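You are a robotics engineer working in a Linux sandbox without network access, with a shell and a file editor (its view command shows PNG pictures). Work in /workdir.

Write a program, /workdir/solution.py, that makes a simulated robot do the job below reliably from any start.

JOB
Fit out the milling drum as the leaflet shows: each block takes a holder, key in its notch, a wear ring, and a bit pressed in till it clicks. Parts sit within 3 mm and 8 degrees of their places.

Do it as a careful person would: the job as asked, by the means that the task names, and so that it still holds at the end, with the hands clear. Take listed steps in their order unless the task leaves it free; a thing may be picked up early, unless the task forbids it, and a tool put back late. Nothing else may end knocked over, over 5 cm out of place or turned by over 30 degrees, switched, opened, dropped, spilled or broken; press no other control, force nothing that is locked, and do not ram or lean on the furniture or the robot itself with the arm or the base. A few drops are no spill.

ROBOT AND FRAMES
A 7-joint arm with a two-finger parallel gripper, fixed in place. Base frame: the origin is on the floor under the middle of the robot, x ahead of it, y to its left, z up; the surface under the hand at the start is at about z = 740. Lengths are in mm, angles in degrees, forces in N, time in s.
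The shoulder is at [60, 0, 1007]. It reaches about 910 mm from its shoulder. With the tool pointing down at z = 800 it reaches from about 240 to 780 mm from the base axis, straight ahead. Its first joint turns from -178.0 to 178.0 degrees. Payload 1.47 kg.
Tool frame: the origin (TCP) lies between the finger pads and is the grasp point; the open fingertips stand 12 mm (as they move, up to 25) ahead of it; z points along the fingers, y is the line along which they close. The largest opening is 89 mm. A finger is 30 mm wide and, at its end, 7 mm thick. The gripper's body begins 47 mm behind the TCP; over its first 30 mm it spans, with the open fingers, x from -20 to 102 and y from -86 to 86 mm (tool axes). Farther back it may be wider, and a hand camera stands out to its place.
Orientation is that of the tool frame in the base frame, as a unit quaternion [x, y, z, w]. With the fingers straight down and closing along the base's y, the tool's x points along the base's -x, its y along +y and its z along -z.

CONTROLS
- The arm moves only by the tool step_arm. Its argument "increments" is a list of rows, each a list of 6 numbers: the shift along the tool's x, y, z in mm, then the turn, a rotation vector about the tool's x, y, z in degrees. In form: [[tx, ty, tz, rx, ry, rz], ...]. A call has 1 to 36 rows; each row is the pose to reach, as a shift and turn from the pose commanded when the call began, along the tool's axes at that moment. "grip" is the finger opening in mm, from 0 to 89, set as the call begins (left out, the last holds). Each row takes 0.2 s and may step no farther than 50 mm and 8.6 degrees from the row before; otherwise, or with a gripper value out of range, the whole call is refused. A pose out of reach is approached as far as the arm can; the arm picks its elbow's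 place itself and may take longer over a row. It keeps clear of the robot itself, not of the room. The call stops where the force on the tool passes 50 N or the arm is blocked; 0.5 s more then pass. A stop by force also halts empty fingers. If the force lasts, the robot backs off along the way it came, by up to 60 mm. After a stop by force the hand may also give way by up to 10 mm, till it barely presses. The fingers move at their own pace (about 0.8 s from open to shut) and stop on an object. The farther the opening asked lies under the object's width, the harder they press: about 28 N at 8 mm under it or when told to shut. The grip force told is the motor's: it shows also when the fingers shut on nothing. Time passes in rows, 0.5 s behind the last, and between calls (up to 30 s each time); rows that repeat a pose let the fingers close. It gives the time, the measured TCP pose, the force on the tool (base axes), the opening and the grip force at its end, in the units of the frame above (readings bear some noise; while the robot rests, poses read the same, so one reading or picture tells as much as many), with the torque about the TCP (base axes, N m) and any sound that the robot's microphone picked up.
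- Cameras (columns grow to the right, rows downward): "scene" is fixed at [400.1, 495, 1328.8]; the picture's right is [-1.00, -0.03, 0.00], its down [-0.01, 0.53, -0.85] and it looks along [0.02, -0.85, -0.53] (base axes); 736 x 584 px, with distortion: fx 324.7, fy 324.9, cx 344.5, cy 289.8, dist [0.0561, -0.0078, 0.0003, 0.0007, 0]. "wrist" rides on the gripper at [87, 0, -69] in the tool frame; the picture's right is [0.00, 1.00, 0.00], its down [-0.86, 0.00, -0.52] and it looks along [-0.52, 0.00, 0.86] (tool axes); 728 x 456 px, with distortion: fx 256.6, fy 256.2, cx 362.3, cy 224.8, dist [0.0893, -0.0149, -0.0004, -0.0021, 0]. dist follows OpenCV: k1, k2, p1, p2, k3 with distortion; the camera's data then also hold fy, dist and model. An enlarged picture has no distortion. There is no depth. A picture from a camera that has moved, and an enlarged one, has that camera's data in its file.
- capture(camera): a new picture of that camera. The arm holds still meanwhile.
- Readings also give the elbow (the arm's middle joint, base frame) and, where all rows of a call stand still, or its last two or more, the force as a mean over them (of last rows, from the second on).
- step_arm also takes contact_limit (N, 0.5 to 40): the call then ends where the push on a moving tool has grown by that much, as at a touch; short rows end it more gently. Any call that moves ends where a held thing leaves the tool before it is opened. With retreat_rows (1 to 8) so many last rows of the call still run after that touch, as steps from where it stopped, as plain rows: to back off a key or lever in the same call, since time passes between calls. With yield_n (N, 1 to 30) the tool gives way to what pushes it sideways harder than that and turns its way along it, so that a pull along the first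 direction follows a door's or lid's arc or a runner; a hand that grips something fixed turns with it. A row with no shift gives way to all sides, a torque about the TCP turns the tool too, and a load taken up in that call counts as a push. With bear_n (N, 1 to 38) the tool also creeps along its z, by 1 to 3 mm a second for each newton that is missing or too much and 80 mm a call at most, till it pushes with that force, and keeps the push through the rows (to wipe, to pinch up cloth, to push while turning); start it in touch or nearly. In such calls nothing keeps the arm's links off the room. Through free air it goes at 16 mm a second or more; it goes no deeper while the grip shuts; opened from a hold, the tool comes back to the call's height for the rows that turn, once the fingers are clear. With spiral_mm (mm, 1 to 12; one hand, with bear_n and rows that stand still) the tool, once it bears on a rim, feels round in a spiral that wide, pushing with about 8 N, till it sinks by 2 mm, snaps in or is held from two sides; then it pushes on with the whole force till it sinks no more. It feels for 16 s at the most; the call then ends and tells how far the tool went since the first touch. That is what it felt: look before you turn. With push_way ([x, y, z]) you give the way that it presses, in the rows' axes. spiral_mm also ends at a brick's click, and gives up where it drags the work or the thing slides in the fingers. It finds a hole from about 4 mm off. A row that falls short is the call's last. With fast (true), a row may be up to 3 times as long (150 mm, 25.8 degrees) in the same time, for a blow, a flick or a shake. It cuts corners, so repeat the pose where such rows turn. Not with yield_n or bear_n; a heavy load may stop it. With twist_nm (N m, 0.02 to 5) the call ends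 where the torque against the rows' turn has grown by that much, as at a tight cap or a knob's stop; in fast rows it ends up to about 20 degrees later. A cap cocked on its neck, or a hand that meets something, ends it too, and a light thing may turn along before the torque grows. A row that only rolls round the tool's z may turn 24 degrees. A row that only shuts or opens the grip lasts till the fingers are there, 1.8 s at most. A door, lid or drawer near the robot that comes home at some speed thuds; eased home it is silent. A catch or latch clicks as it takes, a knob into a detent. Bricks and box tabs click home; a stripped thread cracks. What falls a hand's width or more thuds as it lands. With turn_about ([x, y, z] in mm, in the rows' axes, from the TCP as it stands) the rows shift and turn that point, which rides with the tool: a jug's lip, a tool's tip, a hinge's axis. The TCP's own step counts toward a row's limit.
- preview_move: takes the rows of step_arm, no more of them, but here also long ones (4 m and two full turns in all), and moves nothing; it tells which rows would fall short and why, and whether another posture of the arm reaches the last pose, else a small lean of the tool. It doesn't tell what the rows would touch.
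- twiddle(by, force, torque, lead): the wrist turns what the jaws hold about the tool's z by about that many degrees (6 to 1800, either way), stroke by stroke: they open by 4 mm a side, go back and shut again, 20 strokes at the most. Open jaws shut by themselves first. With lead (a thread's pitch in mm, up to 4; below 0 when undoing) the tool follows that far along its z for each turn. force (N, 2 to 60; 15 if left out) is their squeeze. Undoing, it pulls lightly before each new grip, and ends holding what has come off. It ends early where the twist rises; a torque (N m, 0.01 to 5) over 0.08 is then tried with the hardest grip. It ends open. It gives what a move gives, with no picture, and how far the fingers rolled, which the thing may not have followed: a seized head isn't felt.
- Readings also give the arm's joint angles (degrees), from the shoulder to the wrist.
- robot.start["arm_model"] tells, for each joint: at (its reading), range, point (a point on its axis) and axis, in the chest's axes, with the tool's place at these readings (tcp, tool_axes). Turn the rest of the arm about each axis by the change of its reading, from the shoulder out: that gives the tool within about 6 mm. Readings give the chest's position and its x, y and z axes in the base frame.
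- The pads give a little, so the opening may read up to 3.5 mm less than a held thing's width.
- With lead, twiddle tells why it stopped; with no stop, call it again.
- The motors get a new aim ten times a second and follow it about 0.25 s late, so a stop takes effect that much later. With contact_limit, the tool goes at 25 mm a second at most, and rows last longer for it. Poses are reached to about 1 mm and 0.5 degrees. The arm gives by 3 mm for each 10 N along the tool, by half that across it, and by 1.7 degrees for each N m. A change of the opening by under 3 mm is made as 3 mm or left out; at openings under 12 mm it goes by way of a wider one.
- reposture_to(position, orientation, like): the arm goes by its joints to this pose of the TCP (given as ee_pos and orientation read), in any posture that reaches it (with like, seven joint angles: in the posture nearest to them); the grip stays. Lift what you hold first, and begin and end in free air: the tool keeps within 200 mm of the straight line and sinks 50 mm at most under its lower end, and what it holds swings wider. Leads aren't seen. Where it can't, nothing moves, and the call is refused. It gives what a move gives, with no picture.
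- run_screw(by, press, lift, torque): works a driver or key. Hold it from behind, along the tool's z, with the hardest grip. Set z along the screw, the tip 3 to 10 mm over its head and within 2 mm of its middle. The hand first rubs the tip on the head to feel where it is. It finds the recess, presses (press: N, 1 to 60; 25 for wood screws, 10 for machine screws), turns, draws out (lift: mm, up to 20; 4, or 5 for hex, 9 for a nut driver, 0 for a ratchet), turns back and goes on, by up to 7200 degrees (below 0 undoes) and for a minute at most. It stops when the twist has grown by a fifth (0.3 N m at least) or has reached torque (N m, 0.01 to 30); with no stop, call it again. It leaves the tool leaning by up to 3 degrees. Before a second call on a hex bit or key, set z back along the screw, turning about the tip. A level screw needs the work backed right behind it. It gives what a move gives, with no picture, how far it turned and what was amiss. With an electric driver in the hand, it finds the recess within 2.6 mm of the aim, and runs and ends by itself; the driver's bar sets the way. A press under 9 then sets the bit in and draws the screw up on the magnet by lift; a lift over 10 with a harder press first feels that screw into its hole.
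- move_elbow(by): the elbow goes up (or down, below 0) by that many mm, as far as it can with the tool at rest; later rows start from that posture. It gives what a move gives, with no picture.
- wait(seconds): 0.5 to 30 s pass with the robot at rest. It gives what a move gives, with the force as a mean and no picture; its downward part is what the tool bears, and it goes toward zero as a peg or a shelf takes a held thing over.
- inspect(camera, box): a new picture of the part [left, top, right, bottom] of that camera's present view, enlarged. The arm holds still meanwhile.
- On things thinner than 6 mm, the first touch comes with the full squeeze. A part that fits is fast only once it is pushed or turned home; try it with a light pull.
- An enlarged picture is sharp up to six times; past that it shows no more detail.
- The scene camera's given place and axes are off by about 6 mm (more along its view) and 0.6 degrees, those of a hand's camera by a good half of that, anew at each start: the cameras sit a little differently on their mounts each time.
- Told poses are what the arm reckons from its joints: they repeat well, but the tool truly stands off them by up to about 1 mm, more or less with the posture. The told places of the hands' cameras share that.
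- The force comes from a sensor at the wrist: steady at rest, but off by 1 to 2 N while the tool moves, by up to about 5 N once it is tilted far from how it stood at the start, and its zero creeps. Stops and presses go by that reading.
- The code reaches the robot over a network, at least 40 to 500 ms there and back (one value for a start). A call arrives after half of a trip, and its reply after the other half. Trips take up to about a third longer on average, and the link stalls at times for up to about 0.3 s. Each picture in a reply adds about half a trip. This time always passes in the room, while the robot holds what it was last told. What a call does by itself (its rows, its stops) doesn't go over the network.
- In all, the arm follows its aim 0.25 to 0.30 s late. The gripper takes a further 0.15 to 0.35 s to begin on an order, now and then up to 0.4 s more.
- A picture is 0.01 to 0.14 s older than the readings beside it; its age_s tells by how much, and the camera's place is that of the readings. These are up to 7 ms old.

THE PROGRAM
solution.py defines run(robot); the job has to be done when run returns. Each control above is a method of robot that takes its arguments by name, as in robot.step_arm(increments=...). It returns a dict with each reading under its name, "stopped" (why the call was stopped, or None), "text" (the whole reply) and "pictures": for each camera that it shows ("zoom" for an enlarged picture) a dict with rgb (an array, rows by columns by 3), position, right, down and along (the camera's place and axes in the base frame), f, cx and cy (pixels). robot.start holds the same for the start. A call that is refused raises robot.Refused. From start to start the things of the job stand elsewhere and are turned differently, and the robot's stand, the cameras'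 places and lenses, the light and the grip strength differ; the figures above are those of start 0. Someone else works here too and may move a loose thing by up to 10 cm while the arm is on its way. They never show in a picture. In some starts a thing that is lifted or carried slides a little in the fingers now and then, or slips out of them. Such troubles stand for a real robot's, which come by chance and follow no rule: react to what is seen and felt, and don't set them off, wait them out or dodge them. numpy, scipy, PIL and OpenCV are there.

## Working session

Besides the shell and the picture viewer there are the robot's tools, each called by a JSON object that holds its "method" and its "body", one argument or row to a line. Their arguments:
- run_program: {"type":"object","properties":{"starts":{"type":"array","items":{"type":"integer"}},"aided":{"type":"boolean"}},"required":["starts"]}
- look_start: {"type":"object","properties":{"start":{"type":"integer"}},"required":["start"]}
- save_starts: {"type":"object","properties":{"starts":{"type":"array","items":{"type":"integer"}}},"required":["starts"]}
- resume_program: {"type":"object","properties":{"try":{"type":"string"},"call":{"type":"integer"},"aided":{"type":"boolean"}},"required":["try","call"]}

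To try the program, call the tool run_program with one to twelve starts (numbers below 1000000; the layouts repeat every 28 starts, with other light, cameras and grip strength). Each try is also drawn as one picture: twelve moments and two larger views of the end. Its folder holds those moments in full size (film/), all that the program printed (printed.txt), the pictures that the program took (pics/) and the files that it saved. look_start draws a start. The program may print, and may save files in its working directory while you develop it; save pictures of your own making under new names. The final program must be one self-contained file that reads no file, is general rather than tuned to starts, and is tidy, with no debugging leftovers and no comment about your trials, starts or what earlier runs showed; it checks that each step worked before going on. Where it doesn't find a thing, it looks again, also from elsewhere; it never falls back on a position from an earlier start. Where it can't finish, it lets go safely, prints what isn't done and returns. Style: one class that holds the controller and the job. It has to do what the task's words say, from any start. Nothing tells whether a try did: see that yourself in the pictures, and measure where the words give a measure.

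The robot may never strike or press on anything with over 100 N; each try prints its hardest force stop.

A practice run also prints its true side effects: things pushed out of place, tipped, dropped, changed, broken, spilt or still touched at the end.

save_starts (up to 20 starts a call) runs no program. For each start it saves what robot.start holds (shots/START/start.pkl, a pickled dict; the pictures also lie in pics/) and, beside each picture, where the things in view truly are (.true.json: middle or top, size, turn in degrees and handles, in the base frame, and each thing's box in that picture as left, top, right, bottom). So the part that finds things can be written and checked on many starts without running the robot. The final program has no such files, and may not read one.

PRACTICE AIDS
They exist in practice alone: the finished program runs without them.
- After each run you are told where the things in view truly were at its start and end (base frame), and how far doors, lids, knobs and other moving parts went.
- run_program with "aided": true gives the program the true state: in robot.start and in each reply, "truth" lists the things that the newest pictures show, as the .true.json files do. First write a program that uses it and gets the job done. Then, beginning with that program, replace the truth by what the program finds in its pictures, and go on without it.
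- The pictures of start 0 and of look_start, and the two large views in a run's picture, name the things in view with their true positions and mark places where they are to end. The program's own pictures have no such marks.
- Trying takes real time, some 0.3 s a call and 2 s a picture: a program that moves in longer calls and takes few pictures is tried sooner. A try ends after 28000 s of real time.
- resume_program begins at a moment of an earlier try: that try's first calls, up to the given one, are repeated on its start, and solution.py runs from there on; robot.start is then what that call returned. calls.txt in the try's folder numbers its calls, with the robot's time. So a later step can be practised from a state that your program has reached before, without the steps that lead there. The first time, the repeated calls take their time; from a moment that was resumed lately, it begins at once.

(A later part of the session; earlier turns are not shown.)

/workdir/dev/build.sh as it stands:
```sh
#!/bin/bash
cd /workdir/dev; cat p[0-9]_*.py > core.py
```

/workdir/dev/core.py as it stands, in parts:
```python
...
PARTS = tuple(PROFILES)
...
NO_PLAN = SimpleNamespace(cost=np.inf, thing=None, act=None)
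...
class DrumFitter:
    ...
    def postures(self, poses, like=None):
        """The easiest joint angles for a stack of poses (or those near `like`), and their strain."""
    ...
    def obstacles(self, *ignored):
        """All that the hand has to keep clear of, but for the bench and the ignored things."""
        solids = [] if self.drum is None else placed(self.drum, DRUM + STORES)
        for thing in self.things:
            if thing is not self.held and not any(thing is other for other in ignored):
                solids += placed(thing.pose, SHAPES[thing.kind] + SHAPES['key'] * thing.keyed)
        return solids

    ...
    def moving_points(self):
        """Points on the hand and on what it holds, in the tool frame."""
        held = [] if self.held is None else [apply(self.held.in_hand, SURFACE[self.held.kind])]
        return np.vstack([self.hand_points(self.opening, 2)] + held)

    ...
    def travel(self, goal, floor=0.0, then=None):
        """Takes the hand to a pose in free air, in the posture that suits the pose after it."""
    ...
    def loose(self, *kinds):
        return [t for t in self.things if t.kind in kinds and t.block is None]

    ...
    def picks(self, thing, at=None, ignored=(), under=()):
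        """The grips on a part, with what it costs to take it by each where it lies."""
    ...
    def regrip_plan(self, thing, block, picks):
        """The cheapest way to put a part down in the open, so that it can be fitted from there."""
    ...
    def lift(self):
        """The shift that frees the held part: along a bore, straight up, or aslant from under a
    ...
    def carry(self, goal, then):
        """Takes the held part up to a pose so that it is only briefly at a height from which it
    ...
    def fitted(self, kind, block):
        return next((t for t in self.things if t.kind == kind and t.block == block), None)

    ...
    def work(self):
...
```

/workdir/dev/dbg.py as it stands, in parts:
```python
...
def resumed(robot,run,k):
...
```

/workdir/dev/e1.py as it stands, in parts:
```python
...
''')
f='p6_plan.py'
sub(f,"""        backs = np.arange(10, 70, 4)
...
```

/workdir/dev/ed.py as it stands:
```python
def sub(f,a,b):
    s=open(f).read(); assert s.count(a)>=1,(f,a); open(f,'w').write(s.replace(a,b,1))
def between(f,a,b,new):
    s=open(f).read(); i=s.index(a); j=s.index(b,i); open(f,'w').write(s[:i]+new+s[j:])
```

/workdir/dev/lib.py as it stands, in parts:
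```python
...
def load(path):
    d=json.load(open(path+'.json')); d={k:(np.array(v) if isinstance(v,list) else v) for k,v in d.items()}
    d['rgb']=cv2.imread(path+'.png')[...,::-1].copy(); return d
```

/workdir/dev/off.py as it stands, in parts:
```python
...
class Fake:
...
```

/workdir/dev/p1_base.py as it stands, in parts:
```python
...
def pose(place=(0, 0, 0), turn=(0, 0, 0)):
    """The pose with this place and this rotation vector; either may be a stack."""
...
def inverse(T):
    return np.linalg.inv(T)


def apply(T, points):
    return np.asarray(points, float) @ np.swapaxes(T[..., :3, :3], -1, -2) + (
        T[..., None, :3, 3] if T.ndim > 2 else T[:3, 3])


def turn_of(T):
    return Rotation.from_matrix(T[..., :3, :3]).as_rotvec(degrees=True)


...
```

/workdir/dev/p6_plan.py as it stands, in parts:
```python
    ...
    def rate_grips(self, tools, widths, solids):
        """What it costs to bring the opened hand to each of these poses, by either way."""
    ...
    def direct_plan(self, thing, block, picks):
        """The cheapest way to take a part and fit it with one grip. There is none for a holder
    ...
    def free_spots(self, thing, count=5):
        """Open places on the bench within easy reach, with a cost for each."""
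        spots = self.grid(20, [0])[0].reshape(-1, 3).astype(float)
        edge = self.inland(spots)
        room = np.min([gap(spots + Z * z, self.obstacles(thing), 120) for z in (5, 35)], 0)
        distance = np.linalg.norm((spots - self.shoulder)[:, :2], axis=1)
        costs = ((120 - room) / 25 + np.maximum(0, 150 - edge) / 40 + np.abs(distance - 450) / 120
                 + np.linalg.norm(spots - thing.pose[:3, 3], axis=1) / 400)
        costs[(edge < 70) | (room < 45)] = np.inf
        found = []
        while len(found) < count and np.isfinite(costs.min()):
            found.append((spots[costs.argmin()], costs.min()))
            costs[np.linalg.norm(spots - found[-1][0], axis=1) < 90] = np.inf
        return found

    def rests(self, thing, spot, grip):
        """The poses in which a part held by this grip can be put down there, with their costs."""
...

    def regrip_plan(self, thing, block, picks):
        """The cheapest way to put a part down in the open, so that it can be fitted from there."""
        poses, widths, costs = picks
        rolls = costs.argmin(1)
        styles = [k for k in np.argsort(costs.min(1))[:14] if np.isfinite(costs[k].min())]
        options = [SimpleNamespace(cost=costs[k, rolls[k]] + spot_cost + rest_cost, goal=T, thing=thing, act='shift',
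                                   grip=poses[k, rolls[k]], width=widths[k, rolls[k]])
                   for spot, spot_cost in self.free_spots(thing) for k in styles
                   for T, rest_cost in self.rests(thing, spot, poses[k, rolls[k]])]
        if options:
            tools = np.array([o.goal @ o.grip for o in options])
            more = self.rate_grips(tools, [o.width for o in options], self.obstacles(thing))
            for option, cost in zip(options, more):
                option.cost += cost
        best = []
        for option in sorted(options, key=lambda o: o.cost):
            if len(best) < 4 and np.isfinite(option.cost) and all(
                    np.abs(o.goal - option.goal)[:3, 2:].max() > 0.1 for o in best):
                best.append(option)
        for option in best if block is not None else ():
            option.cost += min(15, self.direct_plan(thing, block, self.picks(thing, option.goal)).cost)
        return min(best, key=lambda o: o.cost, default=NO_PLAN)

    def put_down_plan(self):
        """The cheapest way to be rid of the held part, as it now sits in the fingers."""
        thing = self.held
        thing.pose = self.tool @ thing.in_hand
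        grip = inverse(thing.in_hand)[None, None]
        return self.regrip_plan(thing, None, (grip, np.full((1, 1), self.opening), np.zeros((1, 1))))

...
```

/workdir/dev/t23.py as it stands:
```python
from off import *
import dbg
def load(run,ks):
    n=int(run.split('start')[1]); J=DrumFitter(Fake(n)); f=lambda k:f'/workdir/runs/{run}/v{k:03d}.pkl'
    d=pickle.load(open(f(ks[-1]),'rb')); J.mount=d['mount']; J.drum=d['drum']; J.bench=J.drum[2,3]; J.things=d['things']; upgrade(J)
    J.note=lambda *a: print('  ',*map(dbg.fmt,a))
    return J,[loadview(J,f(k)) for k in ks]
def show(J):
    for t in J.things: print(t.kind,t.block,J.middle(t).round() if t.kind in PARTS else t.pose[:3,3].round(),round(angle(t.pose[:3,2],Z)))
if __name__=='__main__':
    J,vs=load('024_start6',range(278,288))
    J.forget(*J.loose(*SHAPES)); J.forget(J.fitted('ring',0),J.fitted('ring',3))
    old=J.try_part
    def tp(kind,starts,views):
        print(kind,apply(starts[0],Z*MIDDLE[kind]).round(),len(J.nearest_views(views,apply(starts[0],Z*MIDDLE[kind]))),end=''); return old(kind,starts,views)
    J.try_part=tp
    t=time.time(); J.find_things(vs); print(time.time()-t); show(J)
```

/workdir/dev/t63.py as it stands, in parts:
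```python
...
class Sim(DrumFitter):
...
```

```bash
cd /workdir/dev; python3 s.py 041; grep -n -B8 "slipped" ../runs/041_start117/log.txt | cut -c1-170 | head -90
```

```text
# 041_start117
[28 v8] plan tow holder at [374. 793. 762.] tilt 90 cost 16.4 pitch -135 [-80. 0. 0.]
[38 v9] towed 28.00 [1.8, 1.7, 0.7] None
[39 v9] lowered [1. 0.1 -1. ][0. 0.2 -0.1] None
[54 v13] plan shift holder at [294. 793. 762.] tilt 90 cost 20.0 pitch -150 w49 goal [496. -194. 761.] 0.0
[68 v15] in hand 0.68 [-6.5 0. 4.3][-0.6 53.1 -0.1]
   ( 95 [95 v20] plan fit holder at [495. -195. 762.] tilt 90 cost 5.5 pitch 30 w49 goal [419. 470. 847.] 0.8 )
[107 v21] climbed [2. 1.3 3.6][-0.1 0.6 -0.3] [70.0, 21.0, -42.0, -6.0, 175.0, -34.0, 192.0]
   ( 144 [144 v29] plan fit ring at [449. -60. 740.] tilt 1 cost 0.5 pitch 0 w44 goal [494. 230. 888.] 1.0 )
[154] STOP stopped in row 1: the held thing left the tool; the commanded pose is now the measured one
[155 v30] !!! the ring slipped out of the fingers [5. -411. 83.]
   ( 173 [173 v36] plan fit ring at [449. -61. 740.] tilt 1 cost 0.6 pitch 0 w44 goal [494. 230. 888.] 1.0 )
[183] STOP the held thing left the tool; the commanded pose is now the measured one
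[183 v37] !!! the ring slipped out of the fingers [34. -257. 84.]
   ( 198 [198 v43] plan fit ring at [476. 85. 780.] tilt 1 cost 0.7 pitch 0 w44 goal [494. 230. 888.] 1.0 )
[206 v44] climbed [1.5 0.4 0.7][0.1 0.1 0. ] [-3.0, 0.0, 3.0, -0.0, 0.0, -0.0, -0.0]
   ( 219 [219 v48] plan fit ring at [349. -51. 740.] tilt 1 cost 2.5 pitch 8 w44 goal [456. 310. 900.] 0.9 )
[228 v49] climbed [0.9 0.4 -0.2][0.3 0.2 0.1] [-12.0, -0.0, 12.0, 0.0, 1.0, -0.0, -1.0]
   ( 239 [239 v53] plan fit ring at [343. 108. 740.] tilt 1 cost 2.7 pitch 0 w44 goal [416. 390. 907.] 0.9 )
[249] STOP the held thing left the tool; the commanded pose is now the measured one
[250 v54] !!! the ring slipped out of the fingers [-42. -230. 84.]
   ( 267 [267 v60] plan fit ring at [396. 122. 740.] tilt 1 cost 3.7 pitch -15 w44 goal [416. 390. 907.] 0.9 )
[280] STOP stopped in row 12: the held thing left the tool; the commanded pose is now the measured one
[281 v61] !!! the ring slipped out of the fingers [-42. 0. 221.]
   ( 336 [336 v81] plan fit ring at [231. 228. 740.] tilt 1 cost 2.6 pitch 15 w44 goal [416. 390. 907.] 0.9 )
[348] STOP stopped in row 5: the held thing left the tool; the commanded pose is now the measured one
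[349 v82] !!! the ring slipped out of the fingers [-109. -31. 179.]
   ( 383 [383 v92] plan fit ring at [325. 300. 746.] tilt 16 cost 1.8 pitch 0 w44 goal [376. 470. 911.] 0.8 )
[395 v93] climbed [0.2 0.5 -0. ][-0.1 -0.2 -0.3] [-11.0, -0.0, 11.0, 0.0, -2.0, 1.0, 1.0]
   ( 410 [410 v97] plan fit ring at [259. 52. 740.] tilt 1 cost 3.8 pitch 30 w44 goal [416. 390. 907.] 0.9 )
[420 v98] climbed [0.1 1.9 -0.9][0.4 -0. -0.1] [-13.0, -0.0, 14.0, 1.0, -2.0, -0.0, 1.0]
   ( 454 [454 v106] plan fit bit at [577. 106. 759.] tilt 89 cost 2.5 pitch 90 w38 goal [503. 230. 855.] 1.0 )
[463] STOP stopped in row 1: the held thing left the tool; the commanded pose is now the measured one
[463 v107] !!! the bit slipped out of the fingers [145. -186. 93.]
   ( 500 [500 v117] plan fit bit at [574. 106. 759.] tilt 89 cost 2.6 pitch 90 w38 goal [503. 230. 855.] 1.0 )
[511 v118] climbed [0.3 0.5 0.5][0.1 0. 0. ] [-13.0, 0.0, 18.0, 1.0, -7.0, -6.0, 4.0]
[514 v119] in [-0.7 0.3 35.3][-0.1 0.1 0.2] [0.1, 4.2, -0.7]
   ( 538 [538 v122] plan fit bit at [258. -124. 759.] tilt 90 cost 4.1 pitch -60 w38 goal [468. 310. 868.] 0.9 )
[550 v123] climbed [0.2 -0.5 1. ][-0. -0. -0.1] [7.0, 0.0, -8.0, 0.0, 0.0, 0.0, -0.0]
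[553 v124] in [-0.6 1.2 42.5][-0.2 0.1 0.2] [-0.2, 2.9, 2.5]
[554] STOP stopped in row 1: it sank and bears again, or is held from two sides; the commanded pose is now the measured o
[554 v124] spiral [0.6 -2.8 21.7][-1.7 0.5 0.3] stopped in row 1: it sank and bears again, or is held from t
   ( 581 [581 v127] plan fit bit at [230. -94. 759.] tilt 90 cost 5.9 pitch 30 w38 goal [432. 390. 877.] 0.9 )
[592 v128] climbed [-0. 0.4 0.3][0.2 0.2 -0. ] [-1.0, -0.0, 1.0, 0.0, -0.0, -0.0, 0.0]
   ( 624 [624 v133] plan fit bit at [550. 230. 759.] tilt 90 cost 4.9 pitch -90 w38 goal [395. 470. 883.] 0.8 )
[634 v134] climbed [-0.9 0.8 -1.1][0.1 0.1 -0.2] [-10.0, 2.0, 25.0, 0.0, -16.0, -4.0, 7.0]
[637 v135] in [0.7 0.1 41.1][0.1 -0.2 0. ] [-0.7, 2.9, -1.1]
[638] STOP stopped in row 1: it sank and bears again, or is held from two sides; the commanded pose is now the measured o
[638 v135] spiral [-0.1 -5.5 29.1][-1.5 0.8 -0.3] stopped in row 1: it sank and bears again, or is held from t
60-== state 144 ring 0 t=1071
61-[144 v29] plan fit ring at [449. -60. 740.] tilt 1 cost 0.5 pitch 0 w44 goal [494. 230. 888.] 1.0
62-[150 v30] refit ring 0.73 [ 0.3 -0.3  0.2][0. 0. 0.]
63-[151 v30] down [ 0.4 -1.1  0.5][ 0.3 -0.4  0.2] None
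64-[152 v30] grip 44.00 44.00 [-0.7, -0.6, 0.4]
65-[153 v30] lift 44.00 [-0.4, -0.6, -0.4] None [ 0.  0. 30.]
66-[153 v30] carry [[6.0, -411.0, 55.0], [6.0, -411.0, 83.0], [20.0, -331.0, 83
67-[154] STOP stopped in row 1: the held thing left the tool; the commanded pose is now the measured one
68:[155 v30] !!! the ring slipped out of the fingers [   5. -411.   83.]
--
73-== state 173 ring 0 t=1118
74-[173 v36] plan fit ring at [449. -61. 740.] tilt 1 cost 0.6 pitch 0 w44 goal [494. 230. 888.] 1.0
75-[178 v37] refit ring 0.74 [ 0.  -0.1 -0. ][ 0. -0. -0.]
76-[179 v37] down [-0.1 -0.8  0.2][0.  0.4 0.1] None
77-[180 v37] grip 43.50 44.00 [-0.8, -0.7, 0.2]
78-[181 v37] lift 43.50 [-0.6, -0.5, -0.2] None [ 0.  0. 30.]
79-[181 v37] carry [[6.0, -412.0, 56.0], [6.0, -412.0, 84.0], [34.0, -253.0, 84
80-[183] STOP the held thing left the tool; the commanded pose is now the measured one
81:[183 v37] !!! the ring slipped out of the fingers [  34. -257.   84.]
--
115-== state 239 ring 2 t=1229
116-[239 v53] plan fit ring at [343. 108. 740.] tilt 1 cost 2.7 pitch 0 w44 goal [416. 390. 907.] 0.9
117-[244 v54] refit ring 0.78 [0.2 0.4 0.2][-0.1  0.  -0. ]
118-[245 v54] down [-0.2 -0.   0.4][-0.2 -0.  -0.2] None
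119-[246 v54] grip 43.50 44.00 [-0.5, -0.6, 0.6]
120-[247 v54] lift 43.50 [-0.2, -0.5, -0.5] None [30.  0. 30.]
121-[247 v54] carry [[-69.0, -242.0, 56.0], [-69.0, -242.0, 84.0], [-30.0, -228.
122-[249] STOP the held thing left the tool; the commanded pose is now the measured one
123:[250 v54] !!! the ring slipped out of the fingers [ -42. -230.   84.]
--
128-== state 267 ring 2 t=1271
129-[267 v60] plan fit ring at [396. 122. 740.] tilt 1 cost 3.7 pitch -15 w44 goal [416. 390. 907.] 0.9
130-[272 v61] refit ring 0.78 [0.4 0.3 0. ][-0.1  0.  -0. ]
131-[273 v61] down [ 0.  -0.2  0.1][-0.1  0.2  0.3] None
132-[274 v61] grip 43.50 44.00 [-1.0, -1.0, -0.8]
133-[275 v61] lift 43.50 [-0.6, -1.1, -0.9] None [-21. -21.  30.]
134-[275 v61] carry [[-67.0, -246.0, 59.0], [-67.0, -246.0, 87.0], [-26.0, -246.
135-[280] STOP stopped in row 12: the held thing left the tool; the commanded pose is now the measured one
136:[281 v61] !!! the ring slipped out of the fingers [-42.   0. 221.]
--
154-== state 336 ring 2 t=1390
155-[336 v81] plan fit ring at [231. 228. 740.] tilt 1 cost 2.6 pitch 15 w44 goal [416. 390. 907.] 0.9
156-[342 v82] refit ring 0.76 [-0.1  0.1 -0.1][-0. -0.  0.]
157-[343 v82] down [-0.3 -0.7  0.6][ 0.1 -0.5  0. ] None
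158-[344 v82] grip 43.50 44.00 [-1.0, -0.2, -0.1]
159-[345 v82] lift 43.50 [-0.6, -0.3, -0.8] None [55.  0. 30.]
160-[345 v82] carry [[-159.0, -124.0, 59.0], [-159.0, -124.0, 86.0], [-152.0, -8
161-[348] STOP stopped in row 5: the held thing left the tool; the commanded pose is now the measured one
162:[349 v82] !!! the ring slipped out of the fingers [-109.  -31.  179.]
--
212-== state 454 bit 0 t=1557
213-[454 v106] plan fit bit at [577. 106. 759.] tilt 89 cost 2.5 pitch 90 w38 goal [503. 230. 855.] 1.0
214-[459 v107] refit bit 0.76 [0.3 0.2 0.6][-0.   0.1  0. ]
215-[460 v107] down [0.3 0.4 1.1][-0.3  0.3 -0. ] None
216-[461 v107] grip 37.50 38.00 [-0.8, 1.0, 1.0]
217-[462 v107] lift 37.50 [-0.7, 0.9, -2.8] None [ 0.  0. 30.]
218-[462 v107] carry [[145.0, -187.0, 65.0], [145.0, -187.0, 92.0], [82.0, -238.0
219-[463] STOP stopped in row 1: the held thing left the tool; the commanded pose is now the measured one
220:[463 v107] !!! the bit slipped out of the fingers [ 145. -186.   93.]
```

```bash
cd /workdir/dev; cat > ../solution.py <<'E'
import sys; sys.path.insert(0,'/workdir/dev')
from dbg import *
def run(robot):
    J=resumed(robot,'040_start122',121)
    for t in J.loose(*PARTS): t.examined=False
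    J.work()
E
```

```text
(no output)
```

{"method": "resume_program", "body": {
  "try": "040_start122",
  "call": 556
}}

```text
start 122: the program ran to its end; ended at 1162 s after 127 calls; force stops 0; side effects: none; picture: runs/042_start122/film.png
truly, at the start (base frame, mm): bit holder middle [528.0, 567.0, 781.0], turned 108.0 degrees; wear ring middle [723.0, -51.0, 745.0], turned 131.0 degrees; bit holder middle [435.0, 363.0, 781.0], turned 75.0 degrees; wear ring middle [488.0, -296.0, 745.0], turned 166.0 degrees; bit holder middle [673.0, 479.0, 781.0], turned -52.0 degrees; wear ring middle [475.0, -210.0, 745.0], turned 61.0 degrees; bit holder middle [391.0, 148.0, 781.0], turned -42.0 degrees; wear ring middle [496.0, -141.0, 745.0], turned -144.0 degrees; cutter bit middle [423.0, 54.0, 759.0], turned -62.0 degrees; cutter bit middle [376.0, -166.0, 759.0], turned 147.0 degrees; cutter bit middle [427.0, -42.0, 759.0], turned -66.0 degrees; cutter bit middle [369.0, -310.0, 759.0], turned 55.0 degrees; bit block middle [640.0, -235.0, 760.0], turned -90.0 degrees
truly, at the end (base frame, mm): bit holder middle [579.0, 140.0, 874.0], turned -90.0 degrees; wear ring middle [522.0, 220.0, 914.0], turned 125.0 degrees; bit holder middle [543.0, 220.0, 879.0], turned -91.0 degrees; wear ring middle [562.0, 140.0, 911.0], turned 119.0 degrees; bit holder middle [616.0, 60.0, 865.0], turned -91.0 degrees; wear ring middle [602.0, 60.0, 904.0], turned -46.0 degrees; bit holder middle [650.0, -20.0, 852.0], turned -90.0 degrees; wear ring middle [641.0, -21.0, 892.0], turned -9.0 degrees; cutter bit middle [517.0, 220.0, 922.0], turned 87.0 degrees; cutter bit middle [599.0, 60.0, 913.0], turned 41.0 degrees; cutter bit middle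 [558.0, 140.0, 919.0], turned -63.0 degrees; cutter bit middle [639.0, -20.0, 902.0], turned -157.0 degrees; leaflet middle [920.0, -20.0, 873.0], turned -89.0 degrees; bit block middle [640.0, -235.0, 760.0], turned -90.0 degrees
Setback: the bit slipped out of the fingers.
The drum is fitted out.
```

```bash
cd /workdir/dev; python3 s.py 042; sed -n 1,40p ../runs/042_start122/log.txt | cut -c1-170
```

```text
# 042_start122
[28 v6] plan shift bit at [450. 140. 749.] tilt 77 cost 12.1 pitch -135 w19 goal [560. -390. 758.] 0.0
[36 v7] lift 19.20 [-3.0, 4.7, -4.1] None [-9. 8. 30.]
[39] heard thud
[39] STOP the held thing left the tool; the commanded pose is now the measured one
[39 v7] !!! the bit slipped out of the fingers [-36. -495. 273.]
   ( 74 [74 v17] plan fit bit at [482. -483. 759.] tilt 90 cost 2.1 pitch 75 w38 goal [544. 220. 883.] 0.8 )
[86 v18] climbed [-0.5 -0.7 2.5][-0.3 0.5 -0.1] [-12.0, -0.0, 20.0, 2.0, -8.0, -3.0, 6.0]
== state 0 bit 3 t=959
[9 v2] seat 0.86 [0.1 0.  0.1][-0. -0. -0.] 58
[9 v2] check ring 3 0.84 [ 0.8 -0.3 -0.4] 0.43
[9 v2] seat 0.88 [0.1 0.1 0. ][-0.  0. -0.] 78
[9 v2] check bit 2 0.78 [ 0.5 -0.3 -0.5] 0.34
[19 v4] seat 0.86 [ 0.1  0.2 -0.1][-0. -0. -0.] 80
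[19 v4] check bit 1 0.76 [ 0.3 -0.2 -0.5] 0.47
[19 v4] seat 0.85 [ 0.2  0.4 -0.3][-0. -0. -0.] 73
[19 v4] check bit 0 0.75 [ 0.2 -0.7 -0.2] 1.03
[28 v6] refit bit 0.80 [-0.6 -0.1  0.3][-0.2  0.2 -0. ]
== state 28 bit 3 t=1000
[28 v6] plan shift bit at [450. 140. 749.] tilt 77 cost 12.1 pitch -135 w19 goal [ 560. -390.  758.] 0.0
[33 v7] refit bit 0.79 [ 0.3 -0.2 -0.5][0.1 0.1 0. ]
[34 v7] down [-0.4  0.   0.4][-0.1  0.2 -0. ] None
[35 v7] grip 19.50 19.40 [-2.6, 4.2, -2.5]
[36 v7] lift 19.20 [-3.0, 4.7, -4.1] None [-9.  8. 30.]
[39] heard thud
[39] STOP the held thing left the tool; the commanded pose is now the measured one
[39 v7] !!! the bit slipped out of the fingers [ -36. -495.  273.]
[48 v11] try bit 0.78 [ 520. -443.  759.]
[48 v11] found [0, 0, 0]
== state 48 bit 3 t=1037
[54 v13] seat 0.85 [ 0.3 -0.2  0. ][-0.  0. -0.] 58
[54 v13] check ring 3 0.84 [ 0.7 -0.2 -0.3] 0.42
[54 v13] seat 0.88 [ 0.4 -0.  -0.2][-0.  0. -0.] 79
[54 v13] check bit 2 0.77 [ 0.5 -0.2 -0.5] 0.49
[64 v15] seat 0.85 [ 0.3  0.2 -0.3][-0. -0. -0.] 80
[64 v15] check bit 1 0.76 [ 0.8 -0.4 -0.4] 0.26
[64 v15] seat 0.86 [ 0.3  0.4 -0.5][-0. -0. -0.] 73
[64 v15] check bit 0 0.78 [ 0.2 -0.7 -0.1] 0.66
[74 v17] refit bit 0.83 [ 0.6  0.4 -0.2][ 0.4 -0.2  0. ]
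== state 74 bit 3 t=1075
[74 v17] plan fit bit at [ 482. -483.  759.] tilt 90 cost 2.1 pitch 75 w38 goal [544. 220. 883.] 0.8
[79 v18] refit bit 0.81 [-0.5  0.   0.4][ 0. -0.  0.]
[80 v18] down [ 0.2 -0.2  0.6][ 0.  -0.  -0.1] None
[81 v18] grip 37.50 38.00 [0.3, 0.4, 0.5]
[82 v18] lift 37.50 [0.3, 0.4, -2.7] None [ 0.  0. 30.]
[82 v18] carry [[-67.0, -537.0, 62.0], [-67.0, -537.0, 90.0], [-24.0, -300.
[86 v18] climbed [-0.5 -0.7  2.5][-0.3  0.5 -0.1] [-12.0, -0.0, 20.0, 2.0, -8.0, -3.0, 6.0]
[87 v19] in hand 0.85 [-0.7  0.1 -0.1][ 0.  -1.1 -0. ]
```

```bash
cd /workdir/dev; cat t63.py; grep -c "plan shift" ../runs/0{35,36,37,39,40}_*/log.txt | grep -v ":0"
```

```text
"""t63.py RUN..: offline carries; time that the held part spends high"""
from t23 import *
import re,os,pickle
def cases(run):
    f=f'/workdir/dev/cache/carry_{run}.pkl'
    if os.path.exists(f): return pickle.load(open(f,'rb'))
    out=[]
    for l in open(f'/workdir/runs/{run}/log.txt'):
        if ' plan fit ' in l:
            v=int(re.search(r' v(\d+)\]',l)[1])
            if not os.path.exists(f'/workdir/runs/{run}/v{v+1:03d}.pkl'): continue
            J,_=load(run,[v+1]); kind=l.split()[4]
            at=np.array([float(x) for x in re.findall(r'-?\d+\.?\d*',l.split(' at ')[1])[:3]])
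            thing=min(J.loose(kind),key=lambda t:np.linalg.norm(t.pose[:3,3]-at)); block=next(b for b in range(4) if not J.fitted(kind,b))
            plan=J.direct_plan(thing,block,J.picks(thing))
            if plan.cost<np.inf: out.append((J.things,J.drum,J.mount,plan,block))
    pickle.dump(out,open(f,'wb')); return out
class Sim(DrumFitter):
    def note(s,*a): s.notes.append(a)
    def put(s,T,dt):
        s.tool=T; s.track.append((dt,*apply(inverse(s.drum),apply(T@s.held.in_hand,Z*MIDDLE[s.held.kind])),s.room(T[None],s.pts,s.sol)[0]))
    def follow(s,poses,pace=45,**k):
        last=s.tool
        for T in poses:
            shift,turn=T[:3,3]-last[:3,3],turn_of(inverse(last)@T)
            n=int(max(np.linalg.norm(shift)/pace,np.linalg.norm(turn)/7.5))+1
            for t in np.arange(1,n+1)/n:
                P=pose(shift*t)@last@pose(turn=turn*t); q,c=s.postures(P[None],s.joints); s.joints=q[0]; s.put(P,0.2)
                if c[0]==np.inf: s.notes.append(('UNREACH',))
            last=T
        s.put(s.tool,0.7)
    def swing(s,joints):
        count=int((np.abs(joints-s.joints)/[50,35,50,50,70,60,120]).max())+1; dt=np.abs(joints-s.joints).max()/50+0.3*count
        for T in s.forward(np.linspace(s.joints,joints,13)[1:])[0]: s.put(T,dt/12)
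        s.joints=joints; s.put(s.tool,0.7*count)
if __name__=='__main__':
  tot=[]
  for run in sys.argv[2:]:
    for things,drum,mount,plan,block in cases(run):
        J=Sim(Fake(int(run.split('start')[1]))); J.things,J.drum,J.mount,J.bench=things,drum,mount,drum[2,3]; J.notes=[]; J.track=[]; thing=plan.thing
        J.tool=thing.pose@plan.grip; J.joints=J.postures(J.tool[None])[0][0]; J.opening=plan.width; thing.in_hand=inverse(plan.grip); J.held=thing
        J.pts,J.sol=J.moving_points(),J.obstacles()
        J.tool=pose(J.lift())@J.tool; J.joints=J.postures(J.tool[None],J.joints)[0][0]; p0=apply(inverse(drum),J.tool[:3,3]); T0=J.tool
        t0=time.time(); hover=J.held_at(plan.goal,TRAVEL[thing.kind]+16); then=J.held_at(plan.goal,overhang(thing.kind,plan.grip))
        try:
            if hasattr(J,'carry'): J.carry(hover,then)
            else: J.carry_low(plan.goal)
            J.travel(hover,then=then)
        except Trouble as e: print('TROUBLE',e)
        k=np.array(J.track); hi=k[k[:,3]>135]; w=k[:,0]*(k[:,3]/200)**2*np.clip(2.5-(k[:,1]+220)/130,1,None)
        tot.append((k[:,0].sum(),hi[:,0].sum(),w.sum(),k[:,3].max()-k[-1,3],time.time()-t0))
        if sys.argv[1]=='v': print(thing.kind,block,p0.round(),'turn %.0f all %.1f high %.1f risk %.1f top %.0f end %.0f minx %.0f room %.0f cpu %.1f'%(np.linalg.norm(turn_of(inverse(T0)@hover)),*tot[-1][:3],k[:,3].max(),k[-1,3],hi[:,1].min() if len(hi) else 0,k[2:,4].min(),tot[-1][4]),[n[1] if n[0]=="carry" else n[0] for n in J.notes if n[0]!="climbed"])
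  print(len(tot),'all, high, risk, overshoot, cpu:',np.mean(tot,0))
../runs/035_start68/log.txt:3
../runs/035_start74/log.txt:3
../runs/035_start75/log.txt:1
../runs/035_start76/log.txt:1
../runs/035_start77/log.txt:1
../runs/035_start79/log.txt:1
../runs/035_start80/log.txt:1
../runs/035_start82/log.txt:1
../runs/035_start915/log.txt:1
../runs/036_start80/log.txt:2
../runs/036_start83/log.txt:1
../runs/036_start84/log.txt:1
../runs/036_start85/log.txt:3
../runs/036_start87/log.txt:3
../runs/036_start90/log.txt:3
../runs/037_start100/log.txt:1
../runs/037_start101/log.txt:1
../runs/037_start102/log.txt:2
../runs/037_start103/log.txt:1
../runs/037_start83/log.txt:2
../runs/037_start95/log.txt:1
../runs/037_start96/log.txt:3
../runs/037_start97/log.txt:1
../runs/039_start104/log.txt:1
../runs/039_start108/log.txt:1
../runs/039_start109/log.txt:1
../runs/039_start110/log.txt:3
../runs/039_start112/log.txt:1
../runs/039_start113/log.txt:5
../runs/039_start115/log.txt:3
../runs/040_start104/log.txt:1
../runs/040_start110/log.txt:1
../runs/040_start113/log.txt:3
../runs/040_start118/log.txt:3
../runs/040_start119/log.txt:1
../runs/040_start122/log.txt:1
```

```bash
cd /workdir/dev; cat > t75.py <<'E'
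"""offline shifts, with and without carry"""
from t63 import *
def shifts(run):
    f=f'/workdir/dev/cache/shift_{run}.pkl'
    if os.path.exists(f): return pickle.load(open(f,'rb'))
    out=[]
    for l in open(f'/workdir/runs/{run}/log.txt'):
        if ' plan shift ' in l:
            v=int(re.search(r' v(\d+)\]',l)[1])
            if not os.path.exists(f'/workdir/runs/{run}/v{v+1:03d}.pkl'): continue
            J,_=load(run,[v+1]); kind=l.split()[4]
            at=np.array([float(x) for x in re.findall(r'-?\d+\.?\d*',l.split(' at ')[1])[:3]])
            thing=min(J.loose(kind),key=lambda t:np.linalg.norm(t.pose[:3,3]-at)); block=next((b for b in range(4) if not J.fitted(kind,b)),None)
            plan=J.regrip_plan(thing,block,J.picks(thing))
            if plan.cost<np.inf: out.append((J.things,J.drum,J.mount,plan,block))
    pickle.dump(out,open(f,'wb')); return out
tot=[]
for run in sys.argv[1:]:
    for things,drum,mount,plan,block in shifts(run):
      row=[]; pose0=plan.thing.pose
      for mode in (0,1):
        J=Sim(Fake(int(run.split('start')[1]))); J.things,J.drum,J.mount,J.bench=things,drum,mount,drum[2,3]; J.notes=[]; J.track=[]; thing=plan.thing
        J.tool=thing.pose@plan.grip; J.joints=J.postures(J.tool[None])[0][0]; J.opening=plan.width; thing.in_hand=inverse(plan.grip); J.held=thing
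        J.pts,J.sol=J.moving_points(),J.obstacles()
        J.tool=pose(J.lift())@J.tool; J.joints=J.postures(J.tool[None],J.joints)[0][0]; p0=apply(inverse(drum),J.tool[:3,3]); T0=J.tool
        then=plan.goal@plan.grip; hover=pose(30*Z)@then
        try:
            if mode: J.carry(hover,then)
            J.travel(hover,then=then)
        except Trouble as e: print('TROUBLE',e)
        k=np.array(J.track); w=k[:,0]*((np.maximum(20,k[:,3])/200)**2+4*np.exp(-2*np.maximum(0,k[:,1]+220)/np.maximum(20,k[:,3])))
        row+=[k[:,0].sum(),w.sum(),k[:,3].max(),k[2:,4].min()]
      print(run,thing.kind,p0.round(),apply(inverse(drum),hover[:3,3]).round(),round(np.linalg.norm(turn_of(inverse(T0)@hover))),np.round(row,1),[n[0] for n in J.notes if n[0]!='climbed'][:3],flush=True); tot.append(row)
print(np.mean(tot,0))
E
export OMP_NUM_THREADS=1 OPENBLAS_NUM_THREADS=1
(python3 t75.py 040_start104 040_start110 040_start113 040_start118 040_start119 039_start108 039_start109 037_start96 > /tmp/a.txt 2>&1 &
python3 t75.py 039_start115 039_start112 037_start102 037_start100 036_start85 036_start87 036_start90 > /tmp/b.txt 2>&1; wait); cat /tmp/a.txt /tmp/b.txt
```

```text
040_start104 bit [ -57. -229.   70.] [ -67. -574.   69.] 30 [ 4.1  0.7 83.8 21.4  5.2  0.8 81.2 21.3] ['carry']
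040_start110 bit [  54. -234.   70.] [-47. 553.  72.] 38 [  6.9   9.8 230.5  30.    6.9   9.8 230.5  30. ] []
040_start113 bit [-104. -301.   62.] [ -69. -403.   61.] 36 [ 3.8  0.7 79.  24.3  4.6  0.8 77.1 27.3] ['carry']
040_start113 bit [ 119. -414.   61.] [ -65. -408.   60.] 98 [ 6.   1.  84.9 28.6  5.8  0.7 77.2 26.7] ['carry']
040_start113 bit [ 225. -150.   61.] [ -82. -330.   60.] 137 [  7.2   2.2 109.   30.    7.9   1.1  77.   12.1] ['carry']
040_start118 bit [  28. -435.  118.] [ -71. -575.   68.] 92 [  3.5   0.4  94.4  30.    4.6   0.9 100.7  23.8] ['carry']
040_start118 bit [ 155. -232.   61.] [ -65. -528.   60.] 165 [  6.9   2.2 110.5  30.    9.3   1.6 110.2  23.7] ['carry']
040_start118 bit [ -33. -239.   67.] [ -72. -540.   67.] 90 [  5.    1.6 109.5  30.    5.5   0.9  77.   15. ] ['carry']
040_start119 bit [ 163. -138.   66.] [ -60. -540.   65.] 21 [  4.4   1.3 109.2  23.1   5.6   0.8  89.2  13.2] ['carry']
039_start108 bit [ -68. -313.  117.] [ -65. -569.   68.] 114 [ 4.5  1.  99.8 26.8  4.9  1.  99.8 25.7] ['carry']
039_start109 holder [-84. 197. 145.] [ 90. 330.  99.] 51 [  4.2   1.6 125.9  26.7   4.    1.4 131.8  19. ] ['carry']
037_start96 holder [  9. 523.  64.] [-67. 523.  64.] 131 [ 5.8  0.4 52.8 30.   7.6  1.1 79.8 27.8] ['carry']
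037_start96 holder [-165.  -20.   67.] [   6. -316.   70.] 65 [ 12.1  21.5 237.1  30.   12.1  21.5 237.1  30. ] []
037_start96 bit [ -80. -377.   70.] [ -47. -514.   60.] 19 [ 2.8  0.2 57.7 29.2  4.3  0.6 76.6 25.7] ['carry']
[  5.5    3.2  113.15  27.87   6.31   3.07 110.37  22.97]
039_start115 bit [ -56. -289.  116.] [ -63. -537.   67.] 93 [  3.7   0.8  98.6  28.7   4.9   1.1 103.9  21.8] ['carry']
039_start115 bit [   3. -232.   67.] [-130. -340.   67.] 117 [  5.8   2.  109.1  28.2   5.8   2.  109.1  28.2] []
039_start115 bit [ 205. -262.   63.] [ -57. -517.   62.] 90 [  4.5   1.4 109.   30.    4.5   1.4 109.   30. ] []
039_start112 bit [ 251. -398.   70.] [ -39. -352.   70.] 81 [ 5.6  1.  84.1 20.8  5.5  0.7 76.8 15.4] ['carry']
037_start102 holder [ 14. 236. 111.] [ -52. -552.   66.] 113 [  9.1  20.1 304.5  30.    9.1  20.1 304.5  30. ] []
037_start102 bit [ -60. -295.  117.] [ -69. -530.   66.] 164 [  5.1   1.8 109.4  30.    6.6   1.5 100.6  24.2] ['carry']
037_start100 bit [ 195. -214.   69.] [ -32. -373.   70.] 87 [  4.5   1.3 109.8  30.    6.3   0.9  89.3  15.9] ['carry']
036_start85 bit [-106. -302.   61.] [ -69. -403.   61.] 36 [ 3.7  0.3 49.7 18.9  4.6  0.8 77.  27.7] ['carry']
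036_start85 bit [ 118. -416.   61.] [ -65. -408.   60.] 98 [ 6.   1.  84.9 29.   5.8  0.7 77.4 27.2] ['carry']
036_start85 bit [ 224. -151.   60.] [ -82. -330.   60.] 137 [  7.2   2.2 109.   30.    7.9   1.1  77.   12.6] ['carry']
036_start87 bit [ -59. -293.  118.] [ -71. -535.   68.] 152 [  7.9   3.4 110.3  27.1   7.7   1.9 101.7  25.7] ['carry']
036_start87 bit [   2. -232.   68.] [-130. -340.   67.] 117 [  5.8   2.  109.   29.8   5.8   2.  109.   29.8] []
036_start87 bit [ 196. -254.   63.] [ -57. -517.   62.] 89 [  4.5   1.3 108.9  30.    4.5   1.3 108.9  30. ] []
036_start90 bit [  28. -435.  118.] [ -71. -575.   68.] 91 [  3.5   0.4  93.8  30.    4.6   0.9 100.1  23.1] ['carry']
036_start90 bit [ 156. -232.   61.] [ -65. -528.   60.] 165 [  6.9   2.2 110.6  30.    9.3   1.6 110.2  23.6] ['carry']
036_start90 bit [ -33. -239.   67.] [ -72. -540.   67.] 90 [  5.    1.6 109.2  30.    5.6   0.8  77.2  12.3] ['carry']
[  5.55   2.68 113.13  28.28   6.17   2.42 108.24  23.6 ]
```

```bash
cd /workdir/dev; cat > e2.py <<'E'
from ed import *
sub('p6_plan.py',"np.linalg.norm(spots - thing.pose[:3, 3], axis=1) / 400)","np.linalg.norm(spots - thing.pose[:3, 3], axis=1) / 170)")
E
python3 e2.py; ./build.sh; rm cache/shift_*; sed -i 's/for mode in (0,1):/for mode in (0,):/; s/print(run,thing.kind,/print(run,thing.kind,round(plan.cost,1),/' t75.py
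export OMP_NUM_THREADS=1 OPENBLAS_NUM_THREADS=1
(python3 t75.py 040_start104 040_start110 040_start113 040_start118 040_start119 039_start108 039_start109 037_start96 > /tmp/a.txt 2>&1 &
python3 t75.py 039_start115 039_start112 037_start102 037_start100 036_start85 > /tmp/b.txt 2>&1; wait); cat /tmp/a.txt /tmp/b.txt
```

```text
040_start104 bit 8.3 [ -57. -229.   70.] [ -26. -288.   69.] 64 [ 2.   0.1 50.6 18.6] []
040_start110 bit 10.4 [  54. -234.   70.] [ -78. -320.   72.] 75 [  4.7   1.6 110.5  30. ] []
040_start113 bit 5.9 [-104. -301.   62.] [ -77. -393.   61.] 157 [ 6.7  1.  79.  24.3] []
040_start113 bit 6.9 [ 119. -414.   61.] [ -65. -388.   60.] 96 [ 6.   1.  85.8 26.3] []
040_start113 bit 7.7 [ 225. -150.   61.] [ -82. -330.   60.] 137 [  7.2   2.2 109.   30. ] []
040_start118 bit 6.3 [  28. -435.  118.] [ -71. -575.   68.] 92 [ 3.5  0.4 94.4 30. ] []
040_start118 bit 8.1 [ 155. -232.   61.] [ -65. -528.   60.] 165 [  6.9   2.2 110.5  30. ] []
040_start118 bit 8.5 [ -33. -239.   67.] [ -72. -540.   67.] 90 [  5.    1.6 109.5  30. ] []
040_start119 bit 9.6 [ 163. -138.   66.] [ -60. -540.   65.] 21 [  4.4   1.3 109.2  23.1] []
039_start108 bit 7.3 [ -68. -313.  117.] [ -65. -569.   68.] 114 [ 4.5  1.  99.8 26.8] []
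039_start109 holder 18.8 [-84. 197. 145.] [ 90. 330.  99.] 51 [  4.2   1.6 125.9  26.7] []
037_start96 holder 14.2 [  9. 523.  64.] [-67. 523.  64.] 131 [ 5.8  0.4 52.8 30. ] []
037_start96 holder 14.8 [-165.  -20.   67.] [   6. -316.   70.] 65 [ 12.1  21.5 237.1  30. ] []
037_start96 bit 6.3 [ -80. -377.   70.] [ -47. -514.   60.] 19 [ 2.8  0.2 57.7 29.2] []
[  5.4    2.58 102.27  27.5 ]
039_start115 bit 7.1 [ -56. -289.  116.] [ -63. -537.   67.] 93 [ 3.7  0.8 98.6 28.7] []
039_start115 bit 8.6 [   3. -232.   67.] [-130. -340.   67.] 117 [  5.8   2.  109.1  28.2] []
039_start115 bit 8.8 [ 205. -262.   63.] [-121. -314.   62.] 76 [  6.    2.1 113.6  30. ] []
039_start112 bit 8.5 [ 251. -398.   70.] [ -39. -352.   70.] 81 [ 5.6  1.  84.1 20.8] []
037_start102 holder 18.2 [ 41. 257.  72.] [ 35. 264.  64.] 97 [  6.9   4.3 177.    9.3] []
037_start102 bit 6.5 [ -60. -295.  117.] [ -69. -530.   66.] 164 [  5.1   1.8 109.4  30. ] []
037_start100 bit 8.5 [ 195. -214.   69.] [ -32. -373.   70.] 87 [  4.5   1.3 109.8  30. ] []
036_start85 bit 5.9 [-106. -302.   61.] [ -77. -393.   61.] 157 [ 6.7  1.  78.9 25.1] []
036_start85 bit 7.0 [ 118. -416.   61.] [ -65. -408.   60.] 98 [ 6.   1.  84.9 29. ] []
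036_start85 bit 7.8 [ 224. -151.   60.] [ -82. -330.   60.] 137 [  7.2   2.2 109.   30. ] []
[  5.74   1.75 107.45  26.1 ]
```

```bash
cd /workdir/dev; cat > e2.py <<'E'
from ed import *
between('p6_plan.py','    def regrip_plan(self','    def put_down_plan(self','''    def regrip_plan(self, thing, block, picks):
        """The cheapest way to put a part down in the open, so that it can be fitted from there."""
        poses, widths, costs = picks
        chosen = [(k, costs[k].argmin()) for k in np.argsort(costs.min(1))[:14]]
        options = [SimpleNamespace(cost=costs[k] + spot_cost + rest_cost, act='shift', thing=thing,
                                   grip=poses[k], width=widths[k], goal=T)
                   for spot, spot_cost in self.free_spots(thing) for k in chosen if costs[k] < np.inf
                   for T, rest_cost in self.rests(thing, spot, poses[k])]
        if not options:
            return NO_PLAN
        goals = np.array([option.goal for option in options])
        costs = [option.cost for option in options] + self.rate_grips(
            goals @ [option.grip for option in options], [option.width for option in options],
            self.obstacles(thing))
        best, ranks = NO_PLAN, costs.copy()
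        for _ in range(12):
            k = ranks.argmin()
            if ranks[k] + 2 >= best.cost:
                break
            onward = 0 if block is None else min(
                15, self.direct_plan(thing, block, self.picks(thing, goals[k])).cost)
            options[k].cost = costs[k] + onward
            best = min(best, options[k], key=lambda option: option.cost)
            apart = np.abs(goals - goals[k])[:, :3, 2:].max((1, 2))
            ranks += np.where(apart < 0.1, np.inf, (apart < 90) * onward / 10)
        return best

''')
E
python3 e2.py; ./build.sh; rm cache/shift_*
export OMP_NUM_THREADS=1 OPENBLAS_NUM_THREADS=1
(time python3 t75.py 040_start104 040_start110 040_start113 040_start118 040_start119 039_start108 039_start109 037_start96 > /tmp/a.txt 2>&1 &
python3 t75.py 039_start115 039_start112 037_start102 037_start100 036_start85 > /tmp/b.txt 2>&1; wait); cat /tmp/a.txt /tmp/b.txt
```

```text
040_start104 bit 8.6 [ -57. -229.   70.] [ -28. -294.   69.] 35 [ 1.8  0.1 50.7 19.1] []
040_start110 bit 10.4 [  54. -234.   70.] [ -58. -294.   72.] 15 [ 3.7  0.7 80.5 17.2] []
040_start113 bit 5.9 [-104. -301.   62.] [ -77. -393.   61.] 157 [ 6.7  1.  79.  24.3] []
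040_start113 bit 6.9 [ 119. -414.   61.] [ -65. -388.   60.] 96 [ 6.   1.  85.8 26.3] []
040_start113 bit 7.4 [ 225. -150.   61.] [ -83. -326.   60.] 167 [  7.6   2.4 109.   30. ] []
040_start118 bit 6.3 [  28. -435.  118.] [ -71. -575.   68.] 92 [ 3.5  0.4 94.4 30. ] []
040_start118 bit 8.1 [ 155. -232.   61.] [ -65. -528.   60.] 165 [  6.9   2.2 110.5  30. ] []
040_start118 bit 8.5 [ -33. -239.   67.] [ -72. -540.   67.] 90 [  5.    1.6 109.5  30. ] []
040_start119 bit 9.6 [ 163. -138.   66.] [ -60. -540.   65.] 21 [  4.4   1.3 109.2  23.1] []
039_start108 bit 7.3 [ -68. -313.  117.] [ -65. -569.   68.] 114 [ 4.5  1.  99.8 26.8] []
039_start109 holder 18.8 [-84. 197. 145.] [ 90. 330.  99.] 51 [  4.2   1.6 125.9  26.7] []
037_start96 holder 14.2 [  9. 523.  64.] [-67. 523.  64.] 131 [ 5.8  0.4 52.8 30. ] []
037_start96 holder 14.8 [-165.  -20.   67.] [   6. -316.   70.] 65 [ 12.1  21.5 237.1  30. ] []
037_start96 bit 6.3 [ -80. -377.   70.] [ -47. -514.   60.] 19 [ 2.8  0.2 57.7 29.2] []
[  5.35   2.53 100.14  26.62]
039_start115 bit 7.1 [ -56. -289.  116.] [ -63. -537.   67.] 93 [ 3.7  0.8 98.6 28.7] []
039_start115 bit 8.6 [   3. -232.   67.] [-130. -340.   67.] 117 [  5.8   2.  109.1  28.2] []
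039_start115 bit 8.8 [ 205. -262.   63.] [-121. -314.   62.] 76 [  6.    2.1 113.6  30. ] []
039_start112 bit 8.5 [ 251. -398.   70.] [ -39. -352.   70.] 81 [ 5.6  1.  84.1 20.8] []
037_start102 holder 18.2 [ 41. 257.  72.] [ 35. 264.  64.] 97 [  6.9   4.3 177.    9.3] []
037_start102 bit 6.5 [ -60. -295.  117.] [ -69. -530.   66.] 164 [  5.1   1.8 109.4  30. ] []
037_start100 bit 8.5 [ 195. -214.   69.] [ -54. -404.   70.] 146 [  6.6   2.2 109.8  30. ] []
036_start85 bit 5.9 [-106. -302.   61.] [ -77. -393.   61.] 157 [ 6.7  1.  78.9 25.1] []
036_start85 bit 7.0 [ 118. -416.   61.] [ -65. -408.   60.] 98 [ 6.   1.  84.9 29. ] []
036_start85 bit 7.5 [ 224. -151.   60.] [ -83. -326.   60.] 167 [  7.6   2.4 109.   30. ] []
[  6.     1.85 107.45  26.1 ]
real	0m56.853s
user	0m55.677s
sys	0m0.744s
```

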